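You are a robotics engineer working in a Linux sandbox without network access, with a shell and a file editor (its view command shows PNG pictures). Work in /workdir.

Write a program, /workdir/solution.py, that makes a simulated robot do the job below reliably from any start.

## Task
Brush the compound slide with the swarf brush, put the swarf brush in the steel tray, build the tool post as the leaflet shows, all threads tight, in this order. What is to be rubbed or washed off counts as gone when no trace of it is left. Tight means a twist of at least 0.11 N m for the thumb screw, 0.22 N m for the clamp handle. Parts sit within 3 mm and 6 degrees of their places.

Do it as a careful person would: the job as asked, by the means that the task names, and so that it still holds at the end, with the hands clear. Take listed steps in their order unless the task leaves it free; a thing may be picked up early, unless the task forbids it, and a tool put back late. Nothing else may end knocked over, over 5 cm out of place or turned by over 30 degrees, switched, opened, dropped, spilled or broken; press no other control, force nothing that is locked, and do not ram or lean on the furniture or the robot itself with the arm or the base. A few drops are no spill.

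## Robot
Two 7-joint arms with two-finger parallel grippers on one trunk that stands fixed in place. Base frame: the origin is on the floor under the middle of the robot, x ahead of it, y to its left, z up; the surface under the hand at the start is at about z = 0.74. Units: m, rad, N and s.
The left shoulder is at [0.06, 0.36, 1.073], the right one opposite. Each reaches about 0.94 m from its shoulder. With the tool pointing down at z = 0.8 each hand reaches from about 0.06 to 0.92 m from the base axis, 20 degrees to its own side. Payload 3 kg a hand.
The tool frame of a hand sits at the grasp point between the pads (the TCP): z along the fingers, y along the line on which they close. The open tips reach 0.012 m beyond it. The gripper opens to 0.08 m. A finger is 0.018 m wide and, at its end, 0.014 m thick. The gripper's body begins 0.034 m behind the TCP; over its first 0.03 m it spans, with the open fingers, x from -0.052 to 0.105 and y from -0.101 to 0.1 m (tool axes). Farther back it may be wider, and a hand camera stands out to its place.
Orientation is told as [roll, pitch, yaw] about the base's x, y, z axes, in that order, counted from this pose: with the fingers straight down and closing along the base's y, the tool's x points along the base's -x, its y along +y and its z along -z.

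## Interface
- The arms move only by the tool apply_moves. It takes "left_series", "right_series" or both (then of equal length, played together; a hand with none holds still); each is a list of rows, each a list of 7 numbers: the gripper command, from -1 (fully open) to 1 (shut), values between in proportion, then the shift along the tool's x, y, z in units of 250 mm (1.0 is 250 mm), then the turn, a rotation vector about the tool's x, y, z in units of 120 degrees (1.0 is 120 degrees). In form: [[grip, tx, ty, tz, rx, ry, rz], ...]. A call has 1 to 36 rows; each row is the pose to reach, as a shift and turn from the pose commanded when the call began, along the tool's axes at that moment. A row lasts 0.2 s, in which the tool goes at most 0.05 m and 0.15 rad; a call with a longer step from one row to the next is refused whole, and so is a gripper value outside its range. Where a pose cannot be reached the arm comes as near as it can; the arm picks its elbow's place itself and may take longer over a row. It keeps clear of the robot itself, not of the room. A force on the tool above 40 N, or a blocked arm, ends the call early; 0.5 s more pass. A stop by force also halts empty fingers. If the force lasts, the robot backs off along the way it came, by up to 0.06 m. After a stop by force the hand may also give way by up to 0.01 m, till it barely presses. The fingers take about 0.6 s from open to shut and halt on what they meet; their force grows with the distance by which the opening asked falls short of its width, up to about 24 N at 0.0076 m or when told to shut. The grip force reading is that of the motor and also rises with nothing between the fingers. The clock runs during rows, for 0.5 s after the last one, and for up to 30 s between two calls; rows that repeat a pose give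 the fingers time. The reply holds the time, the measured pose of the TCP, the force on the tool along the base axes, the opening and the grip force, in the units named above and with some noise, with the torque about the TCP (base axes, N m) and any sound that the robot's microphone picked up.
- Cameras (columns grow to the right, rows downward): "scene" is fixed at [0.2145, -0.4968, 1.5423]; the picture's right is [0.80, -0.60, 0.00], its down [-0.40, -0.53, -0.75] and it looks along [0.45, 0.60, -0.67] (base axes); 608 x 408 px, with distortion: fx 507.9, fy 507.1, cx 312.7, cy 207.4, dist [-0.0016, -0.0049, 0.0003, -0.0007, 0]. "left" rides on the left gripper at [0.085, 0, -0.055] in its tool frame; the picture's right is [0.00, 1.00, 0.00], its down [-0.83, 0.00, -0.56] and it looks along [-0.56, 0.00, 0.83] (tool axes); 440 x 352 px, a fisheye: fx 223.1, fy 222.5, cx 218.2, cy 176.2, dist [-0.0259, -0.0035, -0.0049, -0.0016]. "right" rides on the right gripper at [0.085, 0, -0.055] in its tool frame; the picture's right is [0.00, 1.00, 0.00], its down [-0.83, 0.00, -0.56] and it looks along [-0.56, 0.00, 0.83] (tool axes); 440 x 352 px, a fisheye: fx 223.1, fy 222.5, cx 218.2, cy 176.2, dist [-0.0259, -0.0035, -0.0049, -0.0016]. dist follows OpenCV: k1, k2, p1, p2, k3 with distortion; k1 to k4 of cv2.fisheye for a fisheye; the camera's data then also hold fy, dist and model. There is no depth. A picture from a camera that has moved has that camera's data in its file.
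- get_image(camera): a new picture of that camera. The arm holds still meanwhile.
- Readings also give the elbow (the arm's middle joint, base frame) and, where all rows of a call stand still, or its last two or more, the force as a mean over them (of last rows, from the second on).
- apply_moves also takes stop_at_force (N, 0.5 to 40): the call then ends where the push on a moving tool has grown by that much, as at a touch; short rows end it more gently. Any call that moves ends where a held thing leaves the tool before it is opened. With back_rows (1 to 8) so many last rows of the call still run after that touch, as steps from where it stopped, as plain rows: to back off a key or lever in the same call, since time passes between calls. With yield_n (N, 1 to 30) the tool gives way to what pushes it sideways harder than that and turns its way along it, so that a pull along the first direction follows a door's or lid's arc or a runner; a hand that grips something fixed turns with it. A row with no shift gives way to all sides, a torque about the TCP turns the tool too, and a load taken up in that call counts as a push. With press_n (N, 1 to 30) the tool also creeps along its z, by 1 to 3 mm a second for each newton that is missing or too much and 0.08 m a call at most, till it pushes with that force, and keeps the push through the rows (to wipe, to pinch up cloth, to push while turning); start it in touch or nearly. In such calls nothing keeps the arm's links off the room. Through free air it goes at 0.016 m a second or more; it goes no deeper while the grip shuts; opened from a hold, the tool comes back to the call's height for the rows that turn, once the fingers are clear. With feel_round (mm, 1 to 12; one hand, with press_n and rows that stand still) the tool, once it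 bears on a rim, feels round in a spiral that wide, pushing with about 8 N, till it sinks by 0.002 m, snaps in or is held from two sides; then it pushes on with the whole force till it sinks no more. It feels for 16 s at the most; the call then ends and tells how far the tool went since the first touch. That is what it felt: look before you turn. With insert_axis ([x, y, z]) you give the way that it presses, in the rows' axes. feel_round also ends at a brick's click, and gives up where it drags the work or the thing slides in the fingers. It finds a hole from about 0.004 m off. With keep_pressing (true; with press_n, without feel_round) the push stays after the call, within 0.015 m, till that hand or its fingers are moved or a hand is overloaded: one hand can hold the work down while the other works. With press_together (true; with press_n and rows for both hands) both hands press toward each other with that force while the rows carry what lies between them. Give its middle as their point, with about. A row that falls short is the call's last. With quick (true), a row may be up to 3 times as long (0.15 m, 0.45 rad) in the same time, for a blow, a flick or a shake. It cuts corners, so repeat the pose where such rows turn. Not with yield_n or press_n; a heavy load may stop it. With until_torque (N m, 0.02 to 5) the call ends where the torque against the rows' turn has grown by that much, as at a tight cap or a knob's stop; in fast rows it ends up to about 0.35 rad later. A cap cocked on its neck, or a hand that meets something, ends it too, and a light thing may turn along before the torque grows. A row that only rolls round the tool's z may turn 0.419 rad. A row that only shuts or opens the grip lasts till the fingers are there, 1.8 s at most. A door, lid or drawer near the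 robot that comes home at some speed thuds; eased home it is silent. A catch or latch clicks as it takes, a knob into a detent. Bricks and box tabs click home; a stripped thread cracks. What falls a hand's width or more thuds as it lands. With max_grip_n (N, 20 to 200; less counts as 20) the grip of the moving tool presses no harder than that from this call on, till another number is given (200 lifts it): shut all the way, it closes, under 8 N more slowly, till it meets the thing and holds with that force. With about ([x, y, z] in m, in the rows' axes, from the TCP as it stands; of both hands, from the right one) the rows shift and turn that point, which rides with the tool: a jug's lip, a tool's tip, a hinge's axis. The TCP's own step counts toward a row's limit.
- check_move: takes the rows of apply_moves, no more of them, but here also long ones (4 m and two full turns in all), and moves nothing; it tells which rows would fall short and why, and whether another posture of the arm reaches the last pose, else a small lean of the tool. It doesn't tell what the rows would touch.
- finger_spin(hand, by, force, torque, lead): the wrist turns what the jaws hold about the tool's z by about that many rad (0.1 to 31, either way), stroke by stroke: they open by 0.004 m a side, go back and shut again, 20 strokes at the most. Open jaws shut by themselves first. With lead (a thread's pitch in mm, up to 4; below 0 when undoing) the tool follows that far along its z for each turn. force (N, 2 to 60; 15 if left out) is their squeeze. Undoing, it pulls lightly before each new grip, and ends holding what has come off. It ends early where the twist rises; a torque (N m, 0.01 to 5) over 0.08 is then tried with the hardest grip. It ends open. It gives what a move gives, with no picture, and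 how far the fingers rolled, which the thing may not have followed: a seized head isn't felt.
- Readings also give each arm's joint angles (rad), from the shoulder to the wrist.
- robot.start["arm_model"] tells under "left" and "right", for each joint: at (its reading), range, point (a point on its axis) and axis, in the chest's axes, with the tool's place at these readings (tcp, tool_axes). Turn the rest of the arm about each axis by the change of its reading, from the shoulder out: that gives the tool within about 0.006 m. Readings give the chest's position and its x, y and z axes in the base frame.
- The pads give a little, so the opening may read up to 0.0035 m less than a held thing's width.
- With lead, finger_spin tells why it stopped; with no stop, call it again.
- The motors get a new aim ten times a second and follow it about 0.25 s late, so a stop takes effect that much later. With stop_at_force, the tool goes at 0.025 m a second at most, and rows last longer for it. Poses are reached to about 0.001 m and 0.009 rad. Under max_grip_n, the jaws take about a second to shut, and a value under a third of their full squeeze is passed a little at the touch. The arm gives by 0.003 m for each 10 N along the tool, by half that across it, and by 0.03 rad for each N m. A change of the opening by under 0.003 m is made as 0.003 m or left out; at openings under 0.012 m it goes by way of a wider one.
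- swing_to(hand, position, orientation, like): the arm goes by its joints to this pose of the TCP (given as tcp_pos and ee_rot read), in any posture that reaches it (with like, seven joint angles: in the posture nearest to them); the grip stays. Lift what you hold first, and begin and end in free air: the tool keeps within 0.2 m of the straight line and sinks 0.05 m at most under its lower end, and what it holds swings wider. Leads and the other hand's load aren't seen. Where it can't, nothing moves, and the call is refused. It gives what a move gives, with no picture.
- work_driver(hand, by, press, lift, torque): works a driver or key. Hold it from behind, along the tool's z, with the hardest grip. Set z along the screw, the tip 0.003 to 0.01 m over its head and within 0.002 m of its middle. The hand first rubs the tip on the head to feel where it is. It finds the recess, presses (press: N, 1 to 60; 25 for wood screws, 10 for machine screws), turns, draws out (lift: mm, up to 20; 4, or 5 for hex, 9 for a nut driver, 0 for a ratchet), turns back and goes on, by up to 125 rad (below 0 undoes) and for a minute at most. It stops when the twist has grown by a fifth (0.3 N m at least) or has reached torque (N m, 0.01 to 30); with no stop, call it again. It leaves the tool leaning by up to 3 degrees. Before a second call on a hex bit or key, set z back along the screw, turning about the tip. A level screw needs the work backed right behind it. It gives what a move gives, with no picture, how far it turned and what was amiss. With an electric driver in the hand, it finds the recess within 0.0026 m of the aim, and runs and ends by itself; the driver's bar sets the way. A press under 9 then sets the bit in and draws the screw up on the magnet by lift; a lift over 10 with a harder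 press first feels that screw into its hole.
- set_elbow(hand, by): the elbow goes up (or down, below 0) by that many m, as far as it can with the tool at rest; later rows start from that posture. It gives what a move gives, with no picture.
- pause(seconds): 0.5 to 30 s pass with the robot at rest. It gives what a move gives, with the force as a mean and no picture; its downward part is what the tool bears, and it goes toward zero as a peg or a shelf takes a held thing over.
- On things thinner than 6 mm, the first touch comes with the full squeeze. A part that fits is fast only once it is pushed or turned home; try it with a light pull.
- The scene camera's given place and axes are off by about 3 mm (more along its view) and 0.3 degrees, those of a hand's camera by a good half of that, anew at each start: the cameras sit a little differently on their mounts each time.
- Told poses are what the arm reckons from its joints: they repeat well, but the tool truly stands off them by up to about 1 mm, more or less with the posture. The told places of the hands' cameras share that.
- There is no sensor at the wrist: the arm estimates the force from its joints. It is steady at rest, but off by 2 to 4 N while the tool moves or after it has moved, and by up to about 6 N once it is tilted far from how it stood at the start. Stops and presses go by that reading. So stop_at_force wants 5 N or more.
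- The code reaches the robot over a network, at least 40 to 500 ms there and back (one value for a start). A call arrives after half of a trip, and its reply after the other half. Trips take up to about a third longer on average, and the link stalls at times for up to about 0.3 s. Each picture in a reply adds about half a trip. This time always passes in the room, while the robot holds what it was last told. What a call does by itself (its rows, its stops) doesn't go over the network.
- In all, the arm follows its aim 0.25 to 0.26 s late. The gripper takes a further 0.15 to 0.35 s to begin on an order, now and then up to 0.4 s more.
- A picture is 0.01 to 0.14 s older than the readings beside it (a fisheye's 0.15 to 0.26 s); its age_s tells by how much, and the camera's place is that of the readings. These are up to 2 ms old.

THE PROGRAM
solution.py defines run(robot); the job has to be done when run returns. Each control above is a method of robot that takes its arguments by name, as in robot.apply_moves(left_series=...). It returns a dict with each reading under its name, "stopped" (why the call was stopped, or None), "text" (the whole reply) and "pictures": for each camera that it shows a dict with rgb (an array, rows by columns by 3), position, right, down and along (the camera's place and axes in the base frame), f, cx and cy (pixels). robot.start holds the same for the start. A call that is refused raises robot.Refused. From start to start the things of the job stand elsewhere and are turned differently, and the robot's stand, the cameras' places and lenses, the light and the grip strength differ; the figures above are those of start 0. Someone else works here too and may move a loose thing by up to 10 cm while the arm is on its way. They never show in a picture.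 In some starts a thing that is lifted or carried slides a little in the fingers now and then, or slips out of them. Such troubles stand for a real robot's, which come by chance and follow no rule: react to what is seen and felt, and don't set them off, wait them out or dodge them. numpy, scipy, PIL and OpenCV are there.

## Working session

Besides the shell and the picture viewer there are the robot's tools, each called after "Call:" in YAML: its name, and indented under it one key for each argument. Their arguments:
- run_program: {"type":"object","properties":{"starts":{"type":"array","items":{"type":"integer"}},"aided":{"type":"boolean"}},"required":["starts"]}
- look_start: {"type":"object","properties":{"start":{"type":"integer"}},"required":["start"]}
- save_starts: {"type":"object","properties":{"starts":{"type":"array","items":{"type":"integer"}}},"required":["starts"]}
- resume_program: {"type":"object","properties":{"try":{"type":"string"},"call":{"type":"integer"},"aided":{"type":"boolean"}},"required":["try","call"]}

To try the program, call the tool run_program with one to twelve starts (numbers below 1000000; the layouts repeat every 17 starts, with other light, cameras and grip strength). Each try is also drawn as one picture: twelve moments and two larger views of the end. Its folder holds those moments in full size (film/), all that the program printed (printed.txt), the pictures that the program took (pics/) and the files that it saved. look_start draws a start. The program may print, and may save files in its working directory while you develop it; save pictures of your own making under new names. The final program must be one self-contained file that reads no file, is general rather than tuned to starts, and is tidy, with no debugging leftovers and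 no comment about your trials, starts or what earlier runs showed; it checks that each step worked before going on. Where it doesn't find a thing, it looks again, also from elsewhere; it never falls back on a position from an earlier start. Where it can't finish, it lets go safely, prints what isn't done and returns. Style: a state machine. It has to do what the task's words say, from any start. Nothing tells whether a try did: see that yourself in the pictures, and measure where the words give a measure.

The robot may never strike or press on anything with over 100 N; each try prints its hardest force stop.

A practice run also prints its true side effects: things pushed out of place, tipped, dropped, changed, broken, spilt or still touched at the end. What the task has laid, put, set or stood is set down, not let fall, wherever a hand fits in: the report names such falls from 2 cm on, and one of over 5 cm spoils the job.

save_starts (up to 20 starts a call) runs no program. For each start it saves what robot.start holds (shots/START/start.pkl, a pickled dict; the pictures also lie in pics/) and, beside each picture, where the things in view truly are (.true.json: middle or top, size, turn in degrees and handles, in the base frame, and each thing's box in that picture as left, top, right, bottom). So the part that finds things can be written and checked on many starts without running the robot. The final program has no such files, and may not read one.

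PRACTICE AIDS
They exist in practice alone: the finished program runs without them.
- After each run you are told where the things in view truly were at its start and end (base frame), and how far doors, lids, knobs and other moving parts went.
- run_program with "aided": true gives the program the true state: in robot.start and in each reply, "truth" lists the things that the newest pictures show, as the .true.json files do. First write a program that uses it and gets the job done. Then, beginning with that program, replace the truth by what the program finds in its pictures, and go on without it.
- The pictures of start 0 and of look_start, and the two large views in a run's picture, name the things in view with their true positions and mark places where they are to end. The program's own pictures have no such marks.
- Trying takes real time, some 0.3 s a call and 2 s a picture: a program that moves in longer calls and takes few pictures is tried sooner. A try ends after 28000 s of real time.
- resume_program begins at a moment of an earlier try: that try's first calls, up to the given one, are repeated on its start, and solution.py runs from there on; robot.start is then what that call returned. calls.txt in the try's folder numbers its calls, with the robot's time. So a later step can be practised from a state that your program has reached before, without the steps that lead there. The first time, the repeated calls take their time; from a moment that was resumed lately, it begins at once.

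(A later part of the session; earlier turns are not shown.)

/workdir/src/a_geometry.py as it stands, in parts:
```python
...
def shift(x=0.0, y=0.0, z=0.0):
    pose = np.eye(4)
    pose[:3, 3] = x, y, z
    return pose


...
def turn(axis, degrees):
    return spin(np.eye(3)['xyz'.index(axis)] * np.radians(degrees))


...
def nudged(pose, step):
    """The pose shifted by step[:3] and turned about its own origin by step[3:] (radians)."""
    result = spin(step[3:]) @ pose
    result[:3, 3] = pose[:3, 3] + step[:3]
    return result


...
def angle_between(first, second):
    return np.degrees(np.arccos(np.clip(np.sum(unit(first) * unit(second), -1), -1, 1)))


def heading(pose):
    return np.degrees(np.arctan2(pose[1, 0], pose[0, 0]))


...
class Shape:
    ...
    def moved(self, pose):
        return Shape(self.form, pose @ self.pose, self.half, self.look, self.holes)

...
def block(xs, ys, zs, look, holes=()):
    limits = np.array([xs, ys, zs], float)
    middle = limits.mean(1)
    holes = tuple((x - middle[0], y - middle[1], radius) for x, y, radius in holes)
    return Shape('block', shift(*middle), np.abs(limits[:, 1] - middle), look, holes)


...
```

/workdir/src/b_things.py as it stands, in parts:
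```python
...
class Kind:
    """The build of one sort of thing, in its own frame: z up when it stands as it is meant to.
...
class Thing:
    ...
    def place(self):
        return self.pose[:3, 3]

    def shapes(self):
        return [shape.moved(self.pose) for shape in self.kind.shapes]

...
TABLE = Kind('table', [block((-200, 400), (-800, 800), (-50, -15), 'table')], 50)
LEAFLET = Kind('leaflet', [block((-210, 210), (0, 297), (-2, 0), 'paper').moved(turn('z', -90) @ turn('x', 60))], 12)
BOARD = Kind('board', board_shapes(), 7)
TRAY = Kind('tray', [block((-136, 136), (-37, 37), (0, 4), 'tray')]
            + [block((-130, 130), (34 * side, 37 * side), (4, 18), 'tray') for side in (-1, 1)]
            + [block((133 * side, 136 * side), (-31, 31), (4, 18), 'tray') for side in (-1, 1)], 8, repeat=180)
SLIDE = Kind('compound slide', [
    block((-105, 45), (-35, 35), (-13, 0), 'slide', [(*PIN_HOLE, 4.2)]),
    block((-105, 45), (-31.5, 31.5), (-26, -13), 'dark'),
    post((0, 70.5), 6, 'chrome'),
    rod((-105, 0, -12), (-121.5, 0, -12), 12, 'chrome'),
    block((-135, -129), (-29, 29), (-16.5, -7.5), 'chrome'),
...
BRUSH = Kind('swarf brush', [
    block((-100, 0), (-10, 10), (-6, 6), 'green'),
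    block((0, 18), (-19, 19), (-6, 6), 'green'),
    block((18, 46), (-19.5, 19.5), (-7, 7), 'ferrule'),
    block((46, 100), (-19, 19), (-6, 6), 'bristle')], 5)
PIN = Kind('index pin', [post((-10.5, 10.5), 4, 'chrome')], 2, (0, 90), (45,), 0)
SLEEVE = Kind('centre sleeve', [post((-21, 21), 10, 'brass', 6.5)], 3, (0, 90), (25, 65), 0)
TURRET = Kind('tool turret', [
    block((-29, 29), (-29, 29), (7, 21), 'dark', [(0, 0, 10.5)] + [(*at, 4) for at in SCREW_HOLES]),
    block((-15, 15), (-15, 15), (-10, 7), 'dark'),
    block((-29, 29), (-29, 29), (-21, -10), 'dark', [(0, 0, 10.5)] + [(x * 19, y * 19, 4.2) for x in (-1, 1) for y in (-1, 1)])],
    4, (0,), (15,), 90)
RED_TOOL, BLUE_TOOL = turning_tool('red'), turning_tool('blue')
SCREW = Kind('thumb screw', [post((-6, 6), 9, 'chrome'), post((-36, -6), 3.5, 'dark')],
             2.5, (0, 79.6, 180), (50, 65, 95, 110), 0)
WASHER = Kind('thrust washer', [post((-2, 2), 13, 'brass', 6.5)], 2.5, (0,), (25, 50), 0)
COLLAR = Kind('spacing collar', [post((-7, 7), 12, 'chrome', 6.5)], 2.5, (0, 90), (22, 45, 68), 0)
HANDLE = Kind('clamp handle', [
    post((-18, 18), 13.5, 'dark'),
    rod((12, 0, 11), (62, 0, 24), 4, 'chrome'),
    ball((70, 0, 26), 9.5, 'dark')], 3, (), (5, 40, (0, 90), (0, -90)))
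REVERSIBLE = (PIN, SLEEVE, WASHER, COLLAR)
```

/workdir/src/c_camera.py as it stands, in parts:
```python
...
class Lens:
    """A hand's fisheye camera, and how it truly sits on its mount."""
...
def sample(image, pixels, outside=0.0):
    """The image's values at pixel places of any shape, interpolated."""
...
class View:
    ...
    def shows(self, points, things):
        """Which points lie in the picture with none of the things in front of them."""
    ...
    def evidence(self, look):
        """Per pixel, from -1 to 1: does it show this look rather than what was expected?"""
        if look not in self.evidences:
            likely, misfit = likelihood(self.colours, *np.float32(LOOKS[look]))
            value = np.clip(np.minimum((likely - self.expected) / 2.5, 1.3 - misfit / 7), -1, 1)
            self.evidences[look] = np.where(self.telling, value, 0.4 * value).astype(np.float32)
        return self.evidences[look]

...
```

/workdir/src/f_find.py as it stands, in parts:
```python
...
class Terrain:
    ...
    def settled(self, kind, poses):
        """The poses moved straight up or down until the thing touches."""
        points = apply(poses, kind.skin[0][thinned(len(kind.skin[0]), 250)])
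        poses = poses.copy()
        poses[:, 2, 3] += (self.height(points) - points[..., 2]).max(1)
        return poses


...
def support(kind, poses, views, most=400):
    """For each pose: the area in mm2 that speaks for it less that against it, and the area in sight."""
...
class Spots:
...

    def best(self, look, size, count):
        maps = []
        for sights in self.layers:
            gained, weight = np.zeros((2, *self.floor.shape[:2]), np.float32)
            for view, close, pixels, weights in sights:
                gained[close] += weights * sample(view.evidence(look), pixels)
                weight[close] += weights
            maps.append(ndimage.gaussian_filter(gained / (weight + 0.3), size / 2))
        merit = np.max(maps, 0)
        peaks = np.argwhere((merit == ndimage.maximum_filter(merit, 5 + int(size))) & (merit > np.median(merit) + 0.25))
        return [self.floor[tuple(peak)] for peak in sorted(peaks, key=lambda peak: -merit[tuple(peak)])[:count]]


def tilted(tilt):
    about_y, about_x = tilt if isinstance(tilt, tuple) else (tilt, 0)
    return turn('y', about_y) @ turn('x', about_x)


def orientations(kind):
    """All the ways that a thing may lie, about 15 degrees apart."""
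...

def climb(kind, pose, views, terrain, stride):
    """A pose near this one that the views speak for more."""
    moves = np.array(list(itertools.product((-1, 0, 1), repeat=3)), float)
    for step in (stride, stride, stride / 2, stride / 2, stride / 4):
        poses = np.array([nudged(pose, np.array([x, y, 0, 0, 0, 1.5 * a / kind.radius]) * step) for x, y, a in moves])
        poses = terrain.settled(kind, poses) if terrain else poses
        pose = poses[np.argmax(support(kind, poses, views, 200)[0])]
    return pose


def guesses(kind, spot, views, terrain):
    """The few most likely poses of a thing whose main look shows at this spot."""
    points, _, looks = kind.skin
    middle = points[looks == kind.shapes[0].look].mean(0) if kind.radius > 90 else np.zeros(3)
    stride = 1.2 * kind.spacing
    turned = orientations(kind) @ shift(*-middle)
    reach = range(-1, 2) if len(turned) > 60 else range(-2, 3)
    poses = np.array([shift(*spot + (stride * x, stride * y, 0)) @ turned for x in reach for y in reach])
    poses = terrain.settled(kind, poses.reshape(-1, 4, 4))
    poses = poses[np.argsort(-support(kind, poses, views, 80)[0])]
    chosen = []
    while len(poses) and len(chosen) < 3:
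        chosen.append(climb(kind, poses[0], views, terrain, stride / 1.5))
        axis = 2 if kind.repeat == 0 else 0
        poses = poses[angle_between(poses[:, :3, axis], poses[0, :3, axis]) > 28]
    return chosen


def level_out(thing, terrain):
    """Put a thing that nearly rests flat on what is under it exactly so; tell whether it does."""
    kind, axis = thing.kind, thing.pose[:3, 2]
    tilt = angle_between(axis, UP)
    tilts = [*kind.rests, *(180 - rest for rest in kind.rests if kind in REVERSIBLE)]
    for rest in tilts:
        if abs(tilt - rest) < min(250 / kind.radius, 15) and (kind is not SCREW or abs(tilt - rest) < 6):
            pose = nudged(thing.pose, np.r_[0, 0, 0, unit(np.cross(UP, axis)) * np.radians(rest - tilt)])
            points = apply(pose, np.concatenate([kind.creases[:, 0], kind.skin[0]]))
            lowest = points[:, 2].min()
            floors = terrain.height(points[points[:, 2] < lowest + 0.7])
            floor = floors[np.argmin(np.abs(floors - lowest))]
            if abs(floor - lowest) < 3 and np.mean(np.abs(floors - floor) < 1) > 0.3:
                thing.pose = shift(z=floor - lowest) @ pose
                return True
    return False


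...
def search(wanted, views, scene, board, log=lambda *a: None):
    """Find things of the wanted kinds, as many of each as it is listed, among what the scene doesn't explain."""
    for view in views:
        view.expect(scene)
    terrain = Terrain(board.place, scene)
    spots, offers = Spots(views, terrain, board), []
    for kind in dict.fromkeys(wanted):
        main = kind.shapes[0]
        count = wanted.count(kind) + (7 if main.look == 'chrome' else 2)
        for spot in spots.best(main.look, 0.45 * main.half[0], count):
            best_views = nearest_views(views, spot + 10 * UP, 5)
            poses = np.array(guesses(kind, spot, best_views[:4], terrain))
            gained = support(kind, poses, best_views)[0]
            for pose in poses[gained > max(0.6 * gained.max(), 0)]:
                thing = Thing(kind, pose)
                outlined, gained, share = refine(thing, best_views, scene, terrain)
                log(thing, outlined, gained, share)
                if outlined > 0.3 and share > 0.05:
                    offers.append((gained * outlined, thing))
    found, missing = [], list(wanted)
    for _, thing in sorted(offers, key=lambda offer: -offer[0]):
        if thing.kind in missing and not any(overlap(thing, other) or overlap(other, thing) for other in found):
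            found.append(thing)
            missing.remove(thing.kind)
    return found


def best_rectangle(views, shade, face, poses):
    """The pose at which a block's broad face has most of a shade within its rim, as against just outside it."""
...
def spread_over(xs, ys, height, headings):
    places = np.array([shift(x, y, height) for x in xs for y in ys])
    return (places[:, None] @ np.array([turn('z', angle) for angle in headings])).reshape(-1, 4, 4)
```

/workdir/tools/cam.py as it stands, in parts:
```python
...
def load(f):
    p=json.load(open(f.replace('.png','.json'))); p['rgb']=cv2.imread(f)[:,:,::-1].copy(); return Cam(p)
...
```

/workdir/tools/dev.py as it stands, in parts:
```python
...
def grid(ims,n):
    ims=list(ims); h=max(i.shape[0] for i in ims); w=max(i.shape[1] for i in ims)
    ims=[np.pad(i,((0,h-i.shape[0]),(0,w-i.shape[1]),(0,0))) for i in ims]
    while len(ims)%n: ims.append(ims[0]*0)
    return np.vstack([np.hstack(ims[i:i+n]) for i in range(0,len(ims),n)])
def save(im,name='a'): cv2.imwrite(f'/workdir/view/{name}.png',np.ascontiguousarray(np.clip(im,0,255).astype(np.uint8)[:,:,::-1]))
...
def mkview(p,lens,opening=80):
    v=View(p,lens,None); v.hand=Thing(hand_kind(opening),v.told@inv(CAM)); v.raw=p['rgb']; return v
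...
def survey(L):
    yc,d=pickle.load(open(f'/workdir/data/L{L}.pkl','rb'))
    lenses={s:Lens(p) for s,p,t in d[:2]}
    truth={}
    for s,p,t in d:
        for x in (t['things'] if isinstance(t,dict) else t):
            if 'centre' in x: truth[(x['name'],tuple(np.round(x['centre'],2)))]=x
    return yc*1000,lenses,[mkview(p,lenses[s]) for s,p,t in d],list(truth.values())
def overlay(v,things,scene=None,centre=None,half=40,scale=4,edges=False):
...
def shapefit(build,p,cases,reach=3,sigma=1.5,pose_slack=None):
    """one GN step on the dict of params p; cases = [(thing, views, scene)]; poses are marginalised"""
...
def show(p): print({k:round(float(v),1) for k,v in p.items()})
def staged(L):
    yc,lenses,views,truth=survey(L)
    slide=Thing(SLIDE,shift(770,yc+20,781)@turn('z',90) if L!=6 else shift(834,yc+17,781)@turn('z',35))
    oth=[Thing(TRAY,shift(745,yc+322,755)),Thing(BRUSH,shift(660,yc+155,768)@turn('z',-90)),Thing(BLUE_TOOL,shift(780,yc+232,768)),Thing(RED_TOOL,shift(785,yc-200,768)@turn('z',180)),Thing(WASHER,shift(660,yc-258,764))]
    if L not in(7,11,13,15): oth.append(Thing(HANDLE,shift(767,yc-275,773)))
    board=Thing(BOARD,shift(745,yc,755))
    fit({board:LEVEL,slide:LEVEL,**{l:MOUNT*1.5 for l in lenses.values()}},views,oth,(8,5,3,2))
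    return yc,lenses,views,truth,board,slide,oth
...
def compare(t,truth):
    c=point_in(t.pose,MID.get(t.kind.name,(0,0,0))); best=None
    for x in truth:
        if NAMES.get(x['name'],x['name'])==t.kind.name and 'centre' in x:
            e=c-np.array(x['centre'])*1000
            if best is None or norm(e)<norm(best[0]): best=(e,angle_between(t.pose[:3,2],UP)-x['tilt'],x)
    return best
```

View /workdir/view/a.png

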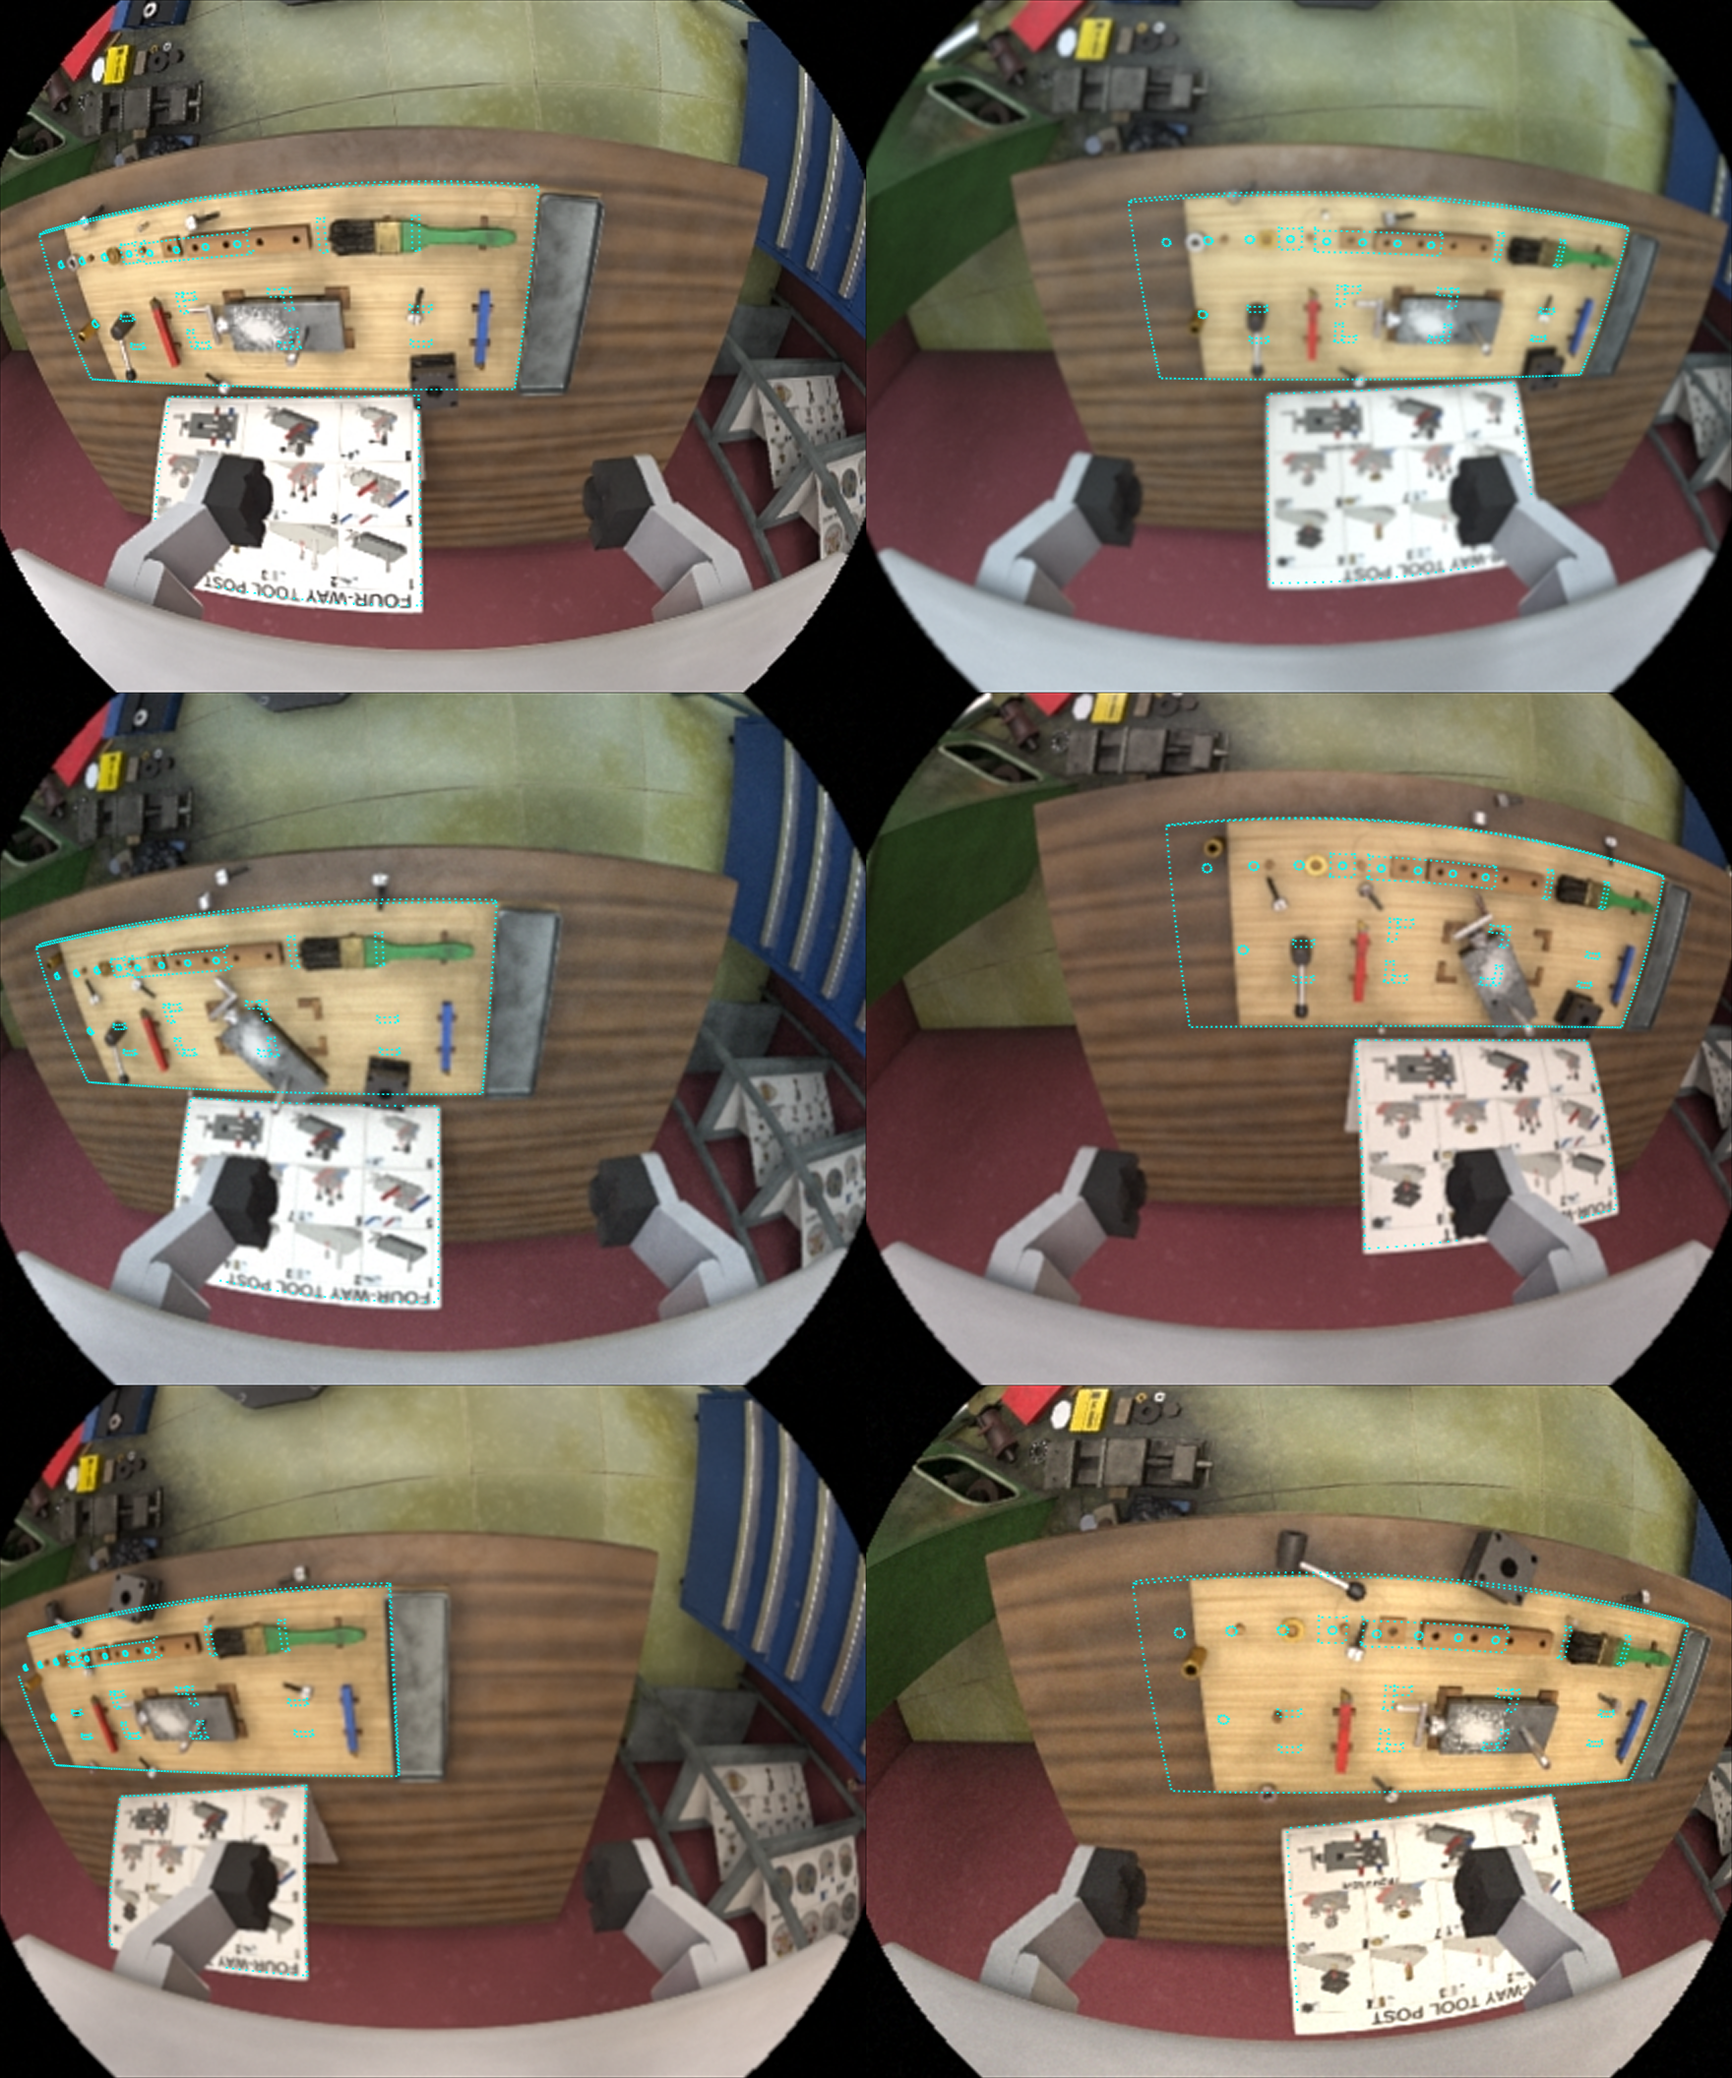

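```bash
cd /workdir; cat > /tmp/t7.py <<'E'
exec(open('/workdir/tools/dev.py').read())
ims=[];cases=[]
BARE=block((-140,140),(-360,285),(-15,0),'board')
def build(p): return Kind('leaflet', [block((-p['w'], p['w']), (0, p['h']), (-2, 0), 'paper').moved(turn('z', -90) @ turn('x', p['a']/5))], 12)
p=dict(w=213,h=305,a=300)
for L in range(17):
    s=pickle.load(open(f'shots/{L}/start.pkl','rb')); t=time.time()
    vs=[mkview(s['pictures'][k],Lens(s['pictures'][k])) for k in('left','right')]
    pose,c=best_rectangle(vs,(1,1,-2),BARE,spread_over(range(600,900,14),range(-350,350,14),755,range(-16,17,4)))
    board=Thing(BOARD,pose); o=fit({board:LEVEL,**{v.lens:MOUNT for v in vs}},vs,[],(10,6,3))
    t1=time.time()
    pose,c2=best_rectangle(vs,(0,0,1),LEAFLET.shapes[0],board.pose@spread_over(range(150,300,12),range(-300,300,12),-15,range(-20,21,4)))
    lf=Thing(build(p),pose); o2=fit({lf:LEVEL*2},vs,[board],(10,6,3))
    print(L,board.place.round(1),round(heading(board.pose),2),round(c),round(o,2),'|',(lf.place-board.place).round(),round(heading(lf.pose),1),round(c2),round(o2,2))
    cases.append((lf,vs+staged(L)[2],[board]))
for i in range(5):
    p,sd=shapefit(build,p,cases,4,8); show(p)
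    o=[]
    for lf,vs,sc in cases: lf.kind=build(p); o.append(fit({lf:LEVEL},vs,sc,(4,2)))
    print(np.mean(o))
E
python /tmp/t7.py
```

```text
0 [744.8 112.2 755. ] -0.11 49 0.58 | [173. -58. -15.] 2.4 54 0.7
1 [744.4 112.2 755. ] -0.03 46 0.54 | [180.  61. -15.] -3.5 52 0.73
2 [741.3  65.4 755. ] 0.18 51 0.52 | [204. -51. -15.] -4.4 48 0.7
3 [744.6 -36.9 755. ] 0.03 46 0.57 | [204.  23. -15.] 1.7 46 0.69
4 [743.7 112.4 755. ] -0.02 45 0.59 | [179.  71. -15.] -0.2 53 0.62
5 [743.6 112.3 755. ] 0.1 51 0.57 | [206.  58. -15.] -6.1 48 0.72
6 [746.  113.5 755. ] 0.18 45 0.57 | [176.  18. -15.] -0.7 52 0.7
7 [743.9 113.2 755. ] 0.02 41 0.6 | [210. -75. -15.] 6.6 39 0.75
8 [743.5 115.5 755. ] 0.18 40 0.52 | [202. -49. -15.] 1.4 23 0.7
9 [745.1  12.  755. ] 0.14 52 0.58 | [171. -17. -15.] -3.1 49 0.69
10 [745.8 112.7 755. ] 0.07 44 0.61 | [197.  75. -15.] 6.0 54 0.68
11 [745.7 -37.3 755. ] -0.11 44 0.61 | [194. -20. -15.] 6.9 54 0.73
12 [743.5  13.6 755. ] 0.22 47 0.62 | [185.  48. -15.] 3.8 54 0.65
13 [743.4  64.6 755. ] 0.09 52 0.56 | [199. -70. -15.] 7.6 53 0.65
14 [745.7 112.  755. ] 0.29 50 0.5 | [193. -89. -15.] -5.7 50 0.74
15 [743.8  62.7 755. ] -0.0 50 0.63 | [196.  90. -15.] -7.7 54 0.68
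16 [745.5 112.  755. ] -0.2 47 0.6 | [204. -30. -15.] -0.9 52 0.76
{'w': 212.0, 'h': 302.9, 'a': 305.3}
0.6374373116808238
{'w': 211.4, 'h': 302.0, 'a': 308.3}
0.6424664746543565
{'w': 211.0, 'h': 301.7, 'a': 309.3}
0.642665270929703
{'w': 210.9, 'h': 301.6, 'a': 309.8}
0.6428489696997993
{'w': 210.7, 'h': 301.6, 'a': 310.0}
0.6433473117730568
```

```bash
cd /workdir; python - <<'E'
import re
s=open('src/b_things.py').read()
s=re.sub(r"LEAFLET = .*\n","""LEAFLET = Kind('leaflet', [block((-211, 211), (0, 302), (-2, 0), 'paper').moved(foot @ turn('x', 62))
                           for foot in (turn('z', -90), shift(284) @ turn('z', 90))], 12)
""",s)
open('src/b_things.py','w').write(s)
s=open('src/f_find.py').read()
a=s.index("    def best(self, look"); b=s.index("def tilted")
s=s[:a]+'''    def best(self, shape, count):
        """The middles of the patches that look most like this shape."""
        maps = []
        for sights in self.layers:
            gained, weight = np.zeros((2, *self.floor.shape[:2]), np.float32)
            for view, close, pixels, weights in sights:
                gained[close] += weights * sample(view.evidence(shape.look), pixels)
                weight[close] += weights
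            maps.append(ndimage.gaussian_filter((gained - 0.3) / (weight + 0.3), 0.2 * np.median(shape.half)))
        merit, spots = np.max(maps, 0) + 0.65, []
        for _ in range(count):
            spot = self.floor[np.unravel_index(merit.argmax(), merit.shape)]
            peak = merit.max()
            if peak <= 0:
                break
            for _ in range(5):
                around = norm((self.floor - spot)[..., :2], axis=2) < max(1.2 * shape.half.max(), 10)
                weights = np.maximum(merit[around] - peak / 2, 1e-6)
                spot = weights @ self.floor[around] / weights.sum()
            merit[around] = 0
            spots.append(spot)
        return spots


'''+s[b:]
a=s.index("def climb"); b=s.index("def level_out")
s=s[:a]+'''def climb(kind, pose, views, terrain, stride):
    """A pose near this one that the views speak for more."""
    moves = np.array(list(itertools.product((0, -1, 1), repeat=3)), float)
    step = stride
    for _ in range(12):
        poses = np.array([nudged(pose, np.array([x, y, 0, 0, 0, 1.5 * a / kind.radius]) * step) for x, y, a in moves])
        poses = terrain.settled(kind, poses) if terrain else poses
        best = np.argmax(support(kind, poses, views, 200)[0])
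        pose, step = poses[best], step if best else step / 2
        if step < stride / 5:
            break
    return pose


def guesses(kind, spot, views, terrain):
    """The few most likely poses of a thing whose first shape shows at this spot."""
    stride = 1.2 * kind.spacing
    turned = orientations(kind) @ shift(*-kind.shapes[0].pose[:3, 3])
    reach = range(-1, 2) if len(turned) > 60 else range(-2, 3)
    poses = np.array([shift(*spot + (stride * x, stride * y, 0)) @ turned for x in reach for y in reach])
    poses = terrain.settled(kind, poses.reshape(-1, 4, 4))
    poses = poses[np.argsort(-support(kind, poses, views, 80)[0])]
    chosen = []
    while len(poses) and len(chosen) < 3:
        chosen.append(climb(kind, poses[0], views, terrain, stride / 1.5))
        axis = 2 if kind.repeat == 0 else 0
        poses = poses[angle_between(poses[:, :3, axis], poses[0, :3, axis]) > 28]
    return chosen


'''+s[b:]
s=s.replace("spots.best(main.look, 0.45 * main.half[0], count)","spots.best(main, count)")
s=s.replace("count = wanted.count(kind) + (7 if main.look == 'chrome' else 2)","count = {'chrome': 10, 'dark': 6, 'brass': 4}.get(main.look, 1)")
open('src/f_find.py','w').write(s)
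s=open('tools/dev.py').read()
s+='''
def overview(L):
    s=pickle.load(open(f'/workdir/shots/{L}/start.pkl','rb'))
    vs=[mkview(s['pictures'][k],Lens(s['pictures'][k])) for k in('left','right')]
    pose,c=best_rectangle(vs,(1,1,-2),block((-140,140),(-360,285),(-15,0),'board'),spread_over(range(600,900,14),range(-350,350,14),755,range(-16,17,4)))
    board=Thing(BOARD,pose); o=fit({board:LEVEL,**{v.lens:MOUNT for v in vs}},vs,[],(10,6,3))
    pose,c2=best_rectangle(vs,(0,0,1),LEAFLET.shapes[0],board.pose@spread_over(range(150,300,12),range(-300,300,12),-15,range(-20,21,4)))
    lf=Thing(LEAFLET,pose); o2=fit({lf:LEVEL*2},vs,[board],(10,6,3))
    return board,lf
'''
open('tools/dev.py','w').write(s)
E
cat > /tmp/t6.py <<'E'
exec(open('/workdir/tools/dev.py').read())
import collections
from multiprocessing import Pool
def one(L):
    yc,lenses,views,truth=survey(L); board,lf=overview(L); t=time.time()
    fit({board:LEVEL,lf:LEVEL,**{l:MOUNT*1.5 for l in lenses.values()}},views,[],(8,5,3,2))
    scene=[board,Thing(TABLE,board.pose),lf]; rec={}; found=[]; E=[]
    def log(t,*a):
        rec[t]=a
        if len(sys.argv)>2 and sys.argv[2] in t.kind.name: print(t.kind.name,t.place.round(),angle_between(t.pose[:3,2],UP).round(),np.array(a))
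    wanted=[]
    for tier in ([TRAY,SLIDE,BRUSH,RED_TOOL,BLUE_TOOL],[TURRET,HANDLE],[SLEEVE,WASHER,COLLAR,PIN]+[SCREW]*4):
        found+=search(tier,views,scene+found,board,log); wanted+=tier
        if SLIDE in tier:
            fit({board:LEVEL,**{t:LEVEL for t in found if t.kind is SLIDE},**{l:MOUNT*1.5 for l in lenses.values()}},views,found,(5,3,2))
    for th in found: wanted.remove(th.kind)
    msg=f'L{L} {time.time()-t:.0f}s'+''.join(' MISSING '+k.name for k in wanted)
    for th in found:
        b=compare(th,truth)
        if b is None: continue
        e,dt,x=b
        if th.kind in REVERSIBLE: dt=min(abs(dt),abs(180-2*x['tilt']-dt))
        E.append((th.kind.name,[*e,dt,*rec[th]]))
        if norm(e)>(8 if th.kind in(HANDLE,BRUSH) else 3) or abs(dt)>7: msg+=f' | {th.kind.name} {e.round(1)} {dt:.0f} (tilt {x["tilt"]}) {np.array(rec[th])}'
    print(msg,flush=True)
    return L,E,([(th.kind.name,th.pose) for th in scene+found],{k:l.pose for k,l in lenses.items()})
cv2.setNumThreads(1)
Ls=list(map(int,sys.argv[1].split(','))) if len(sys.argv)>1 and sys.argv[1]!='-' else range(17)
R=Pool(2).map(one,Ls,1); E=collections.defaultdict(list)
if len(Ls)==17: pickle.dump({L:o for L,_,o in R},open('/workdir/data/found.pkl','wb'))
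for _,e,_ in R:
    for k,x in e: E[k].append(x)
if len(Ls)>5:
  for k,e in E.items(): e=np.array(e); print(f'{k:15s}',len(e),'med',np.median(e[:,:4],0).round(1),'mad',(1.48*np.median(abs(e-np.median(e,0)),0)[:4]).round(1),'min',e[:,4:].min(0).round(2).tolist(),'med',np.median(e[:,4:],0).round(2).tolist())
E
export OMP_NUM_THREADS=1 OPENBLAS_NUM_THREADS=1; time python /tmp/t6.py | cut -c1-420
```

```text
L1 17s | spacing collar [-0.   0.1  1.5] 89 (tilt 0) [  0.52 153.27   0.42] | index pin [-188.2 -248.5  -14.5] 0 (tilt 0) [ 0.57 37.38  0.28] | thumb screw [187.3  -0.8  46.4] 13 (tilt 50) [ 0.37 30.2   0.07]
L0 18s MISSING spacing collar | thumb screw [-1.3  0.1  3.2] -12 (tilt 80) [  0.5  218.05   0.49] | thumb screw [ 67.7 -68.8   1.7] -4 (tilt 51) [  0.48 159.28   0.45] | index pin [ -20.9 -108.5   -3.2] 46 (tilt 0) [ 0.45 48.44  0.33]
L2 17s | compound slide [  1.5 -10.4  -1.1] 3 (tilt 0) [   0.44 6188.79    0.65] | spacing collar [-0.1 -0.1 -0.3] 82 (tilt 0) [  0.47 189.91   0.49] | index pin [159.9 -52.1  29.4] 0 (tilt 90) [ 0.7  76.38  0.47]
L3 18s MISSING index pin | swarf brush [ 0.4  0.9 -3.2] 8 (tilt 1) [   0.45 2778.34    0.56] | spacing collar [-2.2 -1.9  5. ] 49 (tilt 0) [  0.4  178.85   0.45]
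L4 17s | thumb screw [271.7  24.7  -2.7] -28 (tilt 73) [  0.45 147.44   0.39] | index pin [ -1.4 -41.7  -1.7] 49 (tilt 0) [ 0.42 56.85  0.37] | spacing collar [-64.4 421.   47. ] 90 (tilt 0) [ 0.31 42.44  0.13]
L5 16s | thrust washer [ 0.1  0.3 -0.6] 8 (tilt 0) [  0.8  216.84   0.55] | spacing collar [-2.5 -1.8  1.4] 83 (tilt 0) [  0.41 150.96   0.39] | index pin [  18.1 -277.2  -16.2] 39 (tilt 0) [ 0.49 29.67  0.23]
L7 16s MISSING clamp handle | spacing collar [ 0.2 -0.2  0.6] 89 (tilt 0) [  0.48 149.86   0.38] | index pin [ -26.9 -396.7   -6. ] 90 (tilt 0) [ 0.51 96.64  0.58]
L6 17s | index pin [-296.4  102.8  -14.5] 0 (tilt 0) [ 0.53 52.35  0.45] | spacing collar [245.2 224.6  54.9] 72 (tilt 90) [ 0.31 22.64  0.06]
L8 16s | spacing collar [ 0.2 -1.   1. ] 86 (tilt 0) [  0.5  176.15   0.45] | index pin [-141.1  482.8   -2.3] 40 (tilt 0) [ 0.53 75.73  0.65]
L9 17s | index pin [ 79.6 232.7  10.9] 47 (tilt 0) [ 0.65 47.29  0.35] | spacing collar [ 40.7 519.3  55.9] 46 (tilt 44) [ 0.42 21.75  0.06]
L10 17s | compound slide [0.8 1.  7.1] 2 (tilt 0) [   0.46 5948.28    0.61] | spacing collar [-0.8  1.1  2.4] 73 (tilt 0) [  0.44 179.     0.48] | index pin [ 136.3 -260.    -0.1] 44 (tilt 0) [ 0.52 84.69  0.57]
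L11 17s MISSING clamp handle | spacing collar [-1.   0.6  1.2] 68 (tilt 180) [  0.49 136.63   0.35] | index pin [   5.9 -313.4   -1.7] 42 (tilt 0) [ 0.51 63.26  0.42]
L13 14s MISSING clamp handle | tool turret [ 3.1 -0.   6.7] -10 (tilt 15) [  0.47 561.1    0.14] | spacing collar [-0.5 -1.3  0.2] 86 (tilt 0) [  0.49 118.97   0.3 ] | index pin [ -19.4 -275.1   -1.4] 53 (tilt 0) [ 0.49 91.09  0.59]
L12 15s | spacing collar [-0.2  0.2  1.6] 86 (tilt 0) [  0.5  136.41   0.37] | index pin [134.7 389.   32.9] 85 (tilt 0) [ 0.33 51.19  0.31]
L15 14s MISSING clamp handle | spacing collar [-0.3 -0.3  1.1] 63 (tilt 180) [  0.53 116.05   0.3 ] | index pin [ -6.5 231.6  -6. ] 90 (tilt 0) [ 0.54 93.01  0.56]
L14 15s | compound slide [ 0.6 60.4  0.3] 0 (tilt 0) [   0.48 5599.73    0.6 ] | spacing collar [ 99.  274.6  18.1] 28 (tilt 90) [  0.5  270.61   0.66] | index pin [ 146.8 -148.6   -0.3] 49 (tilt 0) [ 0.54 70.42  0.45]
L16 16s | thumb screw [-0.4 -0.1  3.4] -13 (tilt 80) [  0.52 192.17   0.44] | spacing collar [-1.2  1.3  0.8] 89 (tilt 180) [ 0.5  81.    0.22] | index pin [-91.8 -71.9  12.4] 90 (tilt 0) [ 0.47 12.59  0.08]
tray            17 med [-0.3 -0.4 -0.   0. ] mad [0.7 0.8 0.  0. ] min [0.58, 10465.96, 0.62] med [0.73, 11294.04, 0.66]
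compound slide  17 med [0.1 0.8 0.3 0. ] mad [0.6 0.4 0.  0. ] min [0.44, 5599.73, 0.6] med [0.69, 6845.34, 0.7]
swarf brush     17 med [-1.4  1.5  0.5  2.9] mad [1.5 0.8 0.6 1.1] min [0.44, 2326.62, 0.47] med [0.48, 2595.78, 0.52]
red tool        17 med [ 0.  -0.1 -0.2  0.3] mad [0.4 0.5 0.4 0.2] min [0.73, 1004.63, 0.68] med [0.79, 1109.62, 0.75]
blue tool       17 med [ 0.1 -0.4 -0.1  0.6] mad [0.8 0.7 0.7 0.5] min [0.53, 799.79, 0.61] med [0.8, 959.62, 0.75]
tool turret     17 med [-0.2 -0.1 -0.   0. ] mad [0.6 0.7 0.  0. ] min [0.47, 561.1, 0.14] med [0.75, 3248.79, 0.76]
clamp handle    13 med [-0.   0.  -0.1  0.9] mad [0.3 0.4 0.3 0.2] min [0.65, 700.54, 0.48] med [0.7, 791.93, 0.54]
centre sleeve   17 med [ 0.3 -0.3 -0.   0. ] mad [0.6 0.5 0.  0. ] min [0.69, 258.26, 0.55] med [0.73, 339.06, 0.65]
thrust washer   17 med [-0.2 -0.1 -0.9  4.1] mad [0.5 0.4 0.3 0.7] min [0.72, 208.89, 0.53] med [0.8, 230.05, 0.58]
thumb screw     68 med [ 0.1  0.1  0.2 -0.4] mad [0.7 0.8 0.  0. ] min [0.37, 30.2, 0.07] med [0.68, 216.18, 0.49]
index pin       16 med [ -3.9 -90.2  -1.7  46.6] mad [126.8 275.2   6.4  10.2] min [0.33, 12.59, 0.08] med [0.52, 60.06, 0.44]
spacing collar  16 med [-0.3  0.2  1.5 82.4] mad [ 1.   1.7  1.3 10.7] min [0.31, 21.75, 0.06] med [0.48, 143.24, 0.38]
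real	2m29.619s
user	4m41.145s
sys	0m0.528s
```

```bash
cd /workdir; cat >> tools/dev.py <<'E'
KINDS={k.name:k for k in (TABLE,LEAFLET,BOARD,TRAY,SLIDE,BRUSH,PIN,SLEEVE,TURRET,RED_TOOL,BLUE_TOOL,SCREW,WASHER,COLLAR,HANDLE)}
def loaded(L):
    yc,lenses,views,truth=survey(L); ths,lp=pickle.load(open('/workdir/data/found.pkl','rb'))[L]
    for k in lp: lenses[k].pose=lp[k]
    return views,truth,[Thing(KINDS[n],p) for n,p in ths]
def near(views,c,n): 
    vs=[v for v in views if v.shows(np.array([c]),[])[0]]
    return sorted(vs,key=lambda v:norm(v.eye-c))[:n]
def label(im,t):
    im=np.ascontiguousarray(im); cv2.putText(im,str(t),(2,14),0,0.45,(255,255,255),1); return im
E
cat > /tmp/v3.py <<'E'
exec(open('/workdir/tools/dev.py').read())
ims=[]
for L in range(2,17):
    views,truth,scene=loaded(L)
    for name in sys.argv[1].split(','):
        x=[x for x in truth if name in x['name']][0]; c=np.array(x['centre'])*1000
        ims+=[label(overlay(v,[],centre=c,half=int(sys.argv[2]),scale=72/int(sys.argv[2])),f"L{L} {x['tilt']} {norm(v.eye-c):.0f}") for v in near(views,c,2)]
save(grid(ims,12))
E
python /tmp/v3.py pin,collar 24
```

```text
(no output)
```

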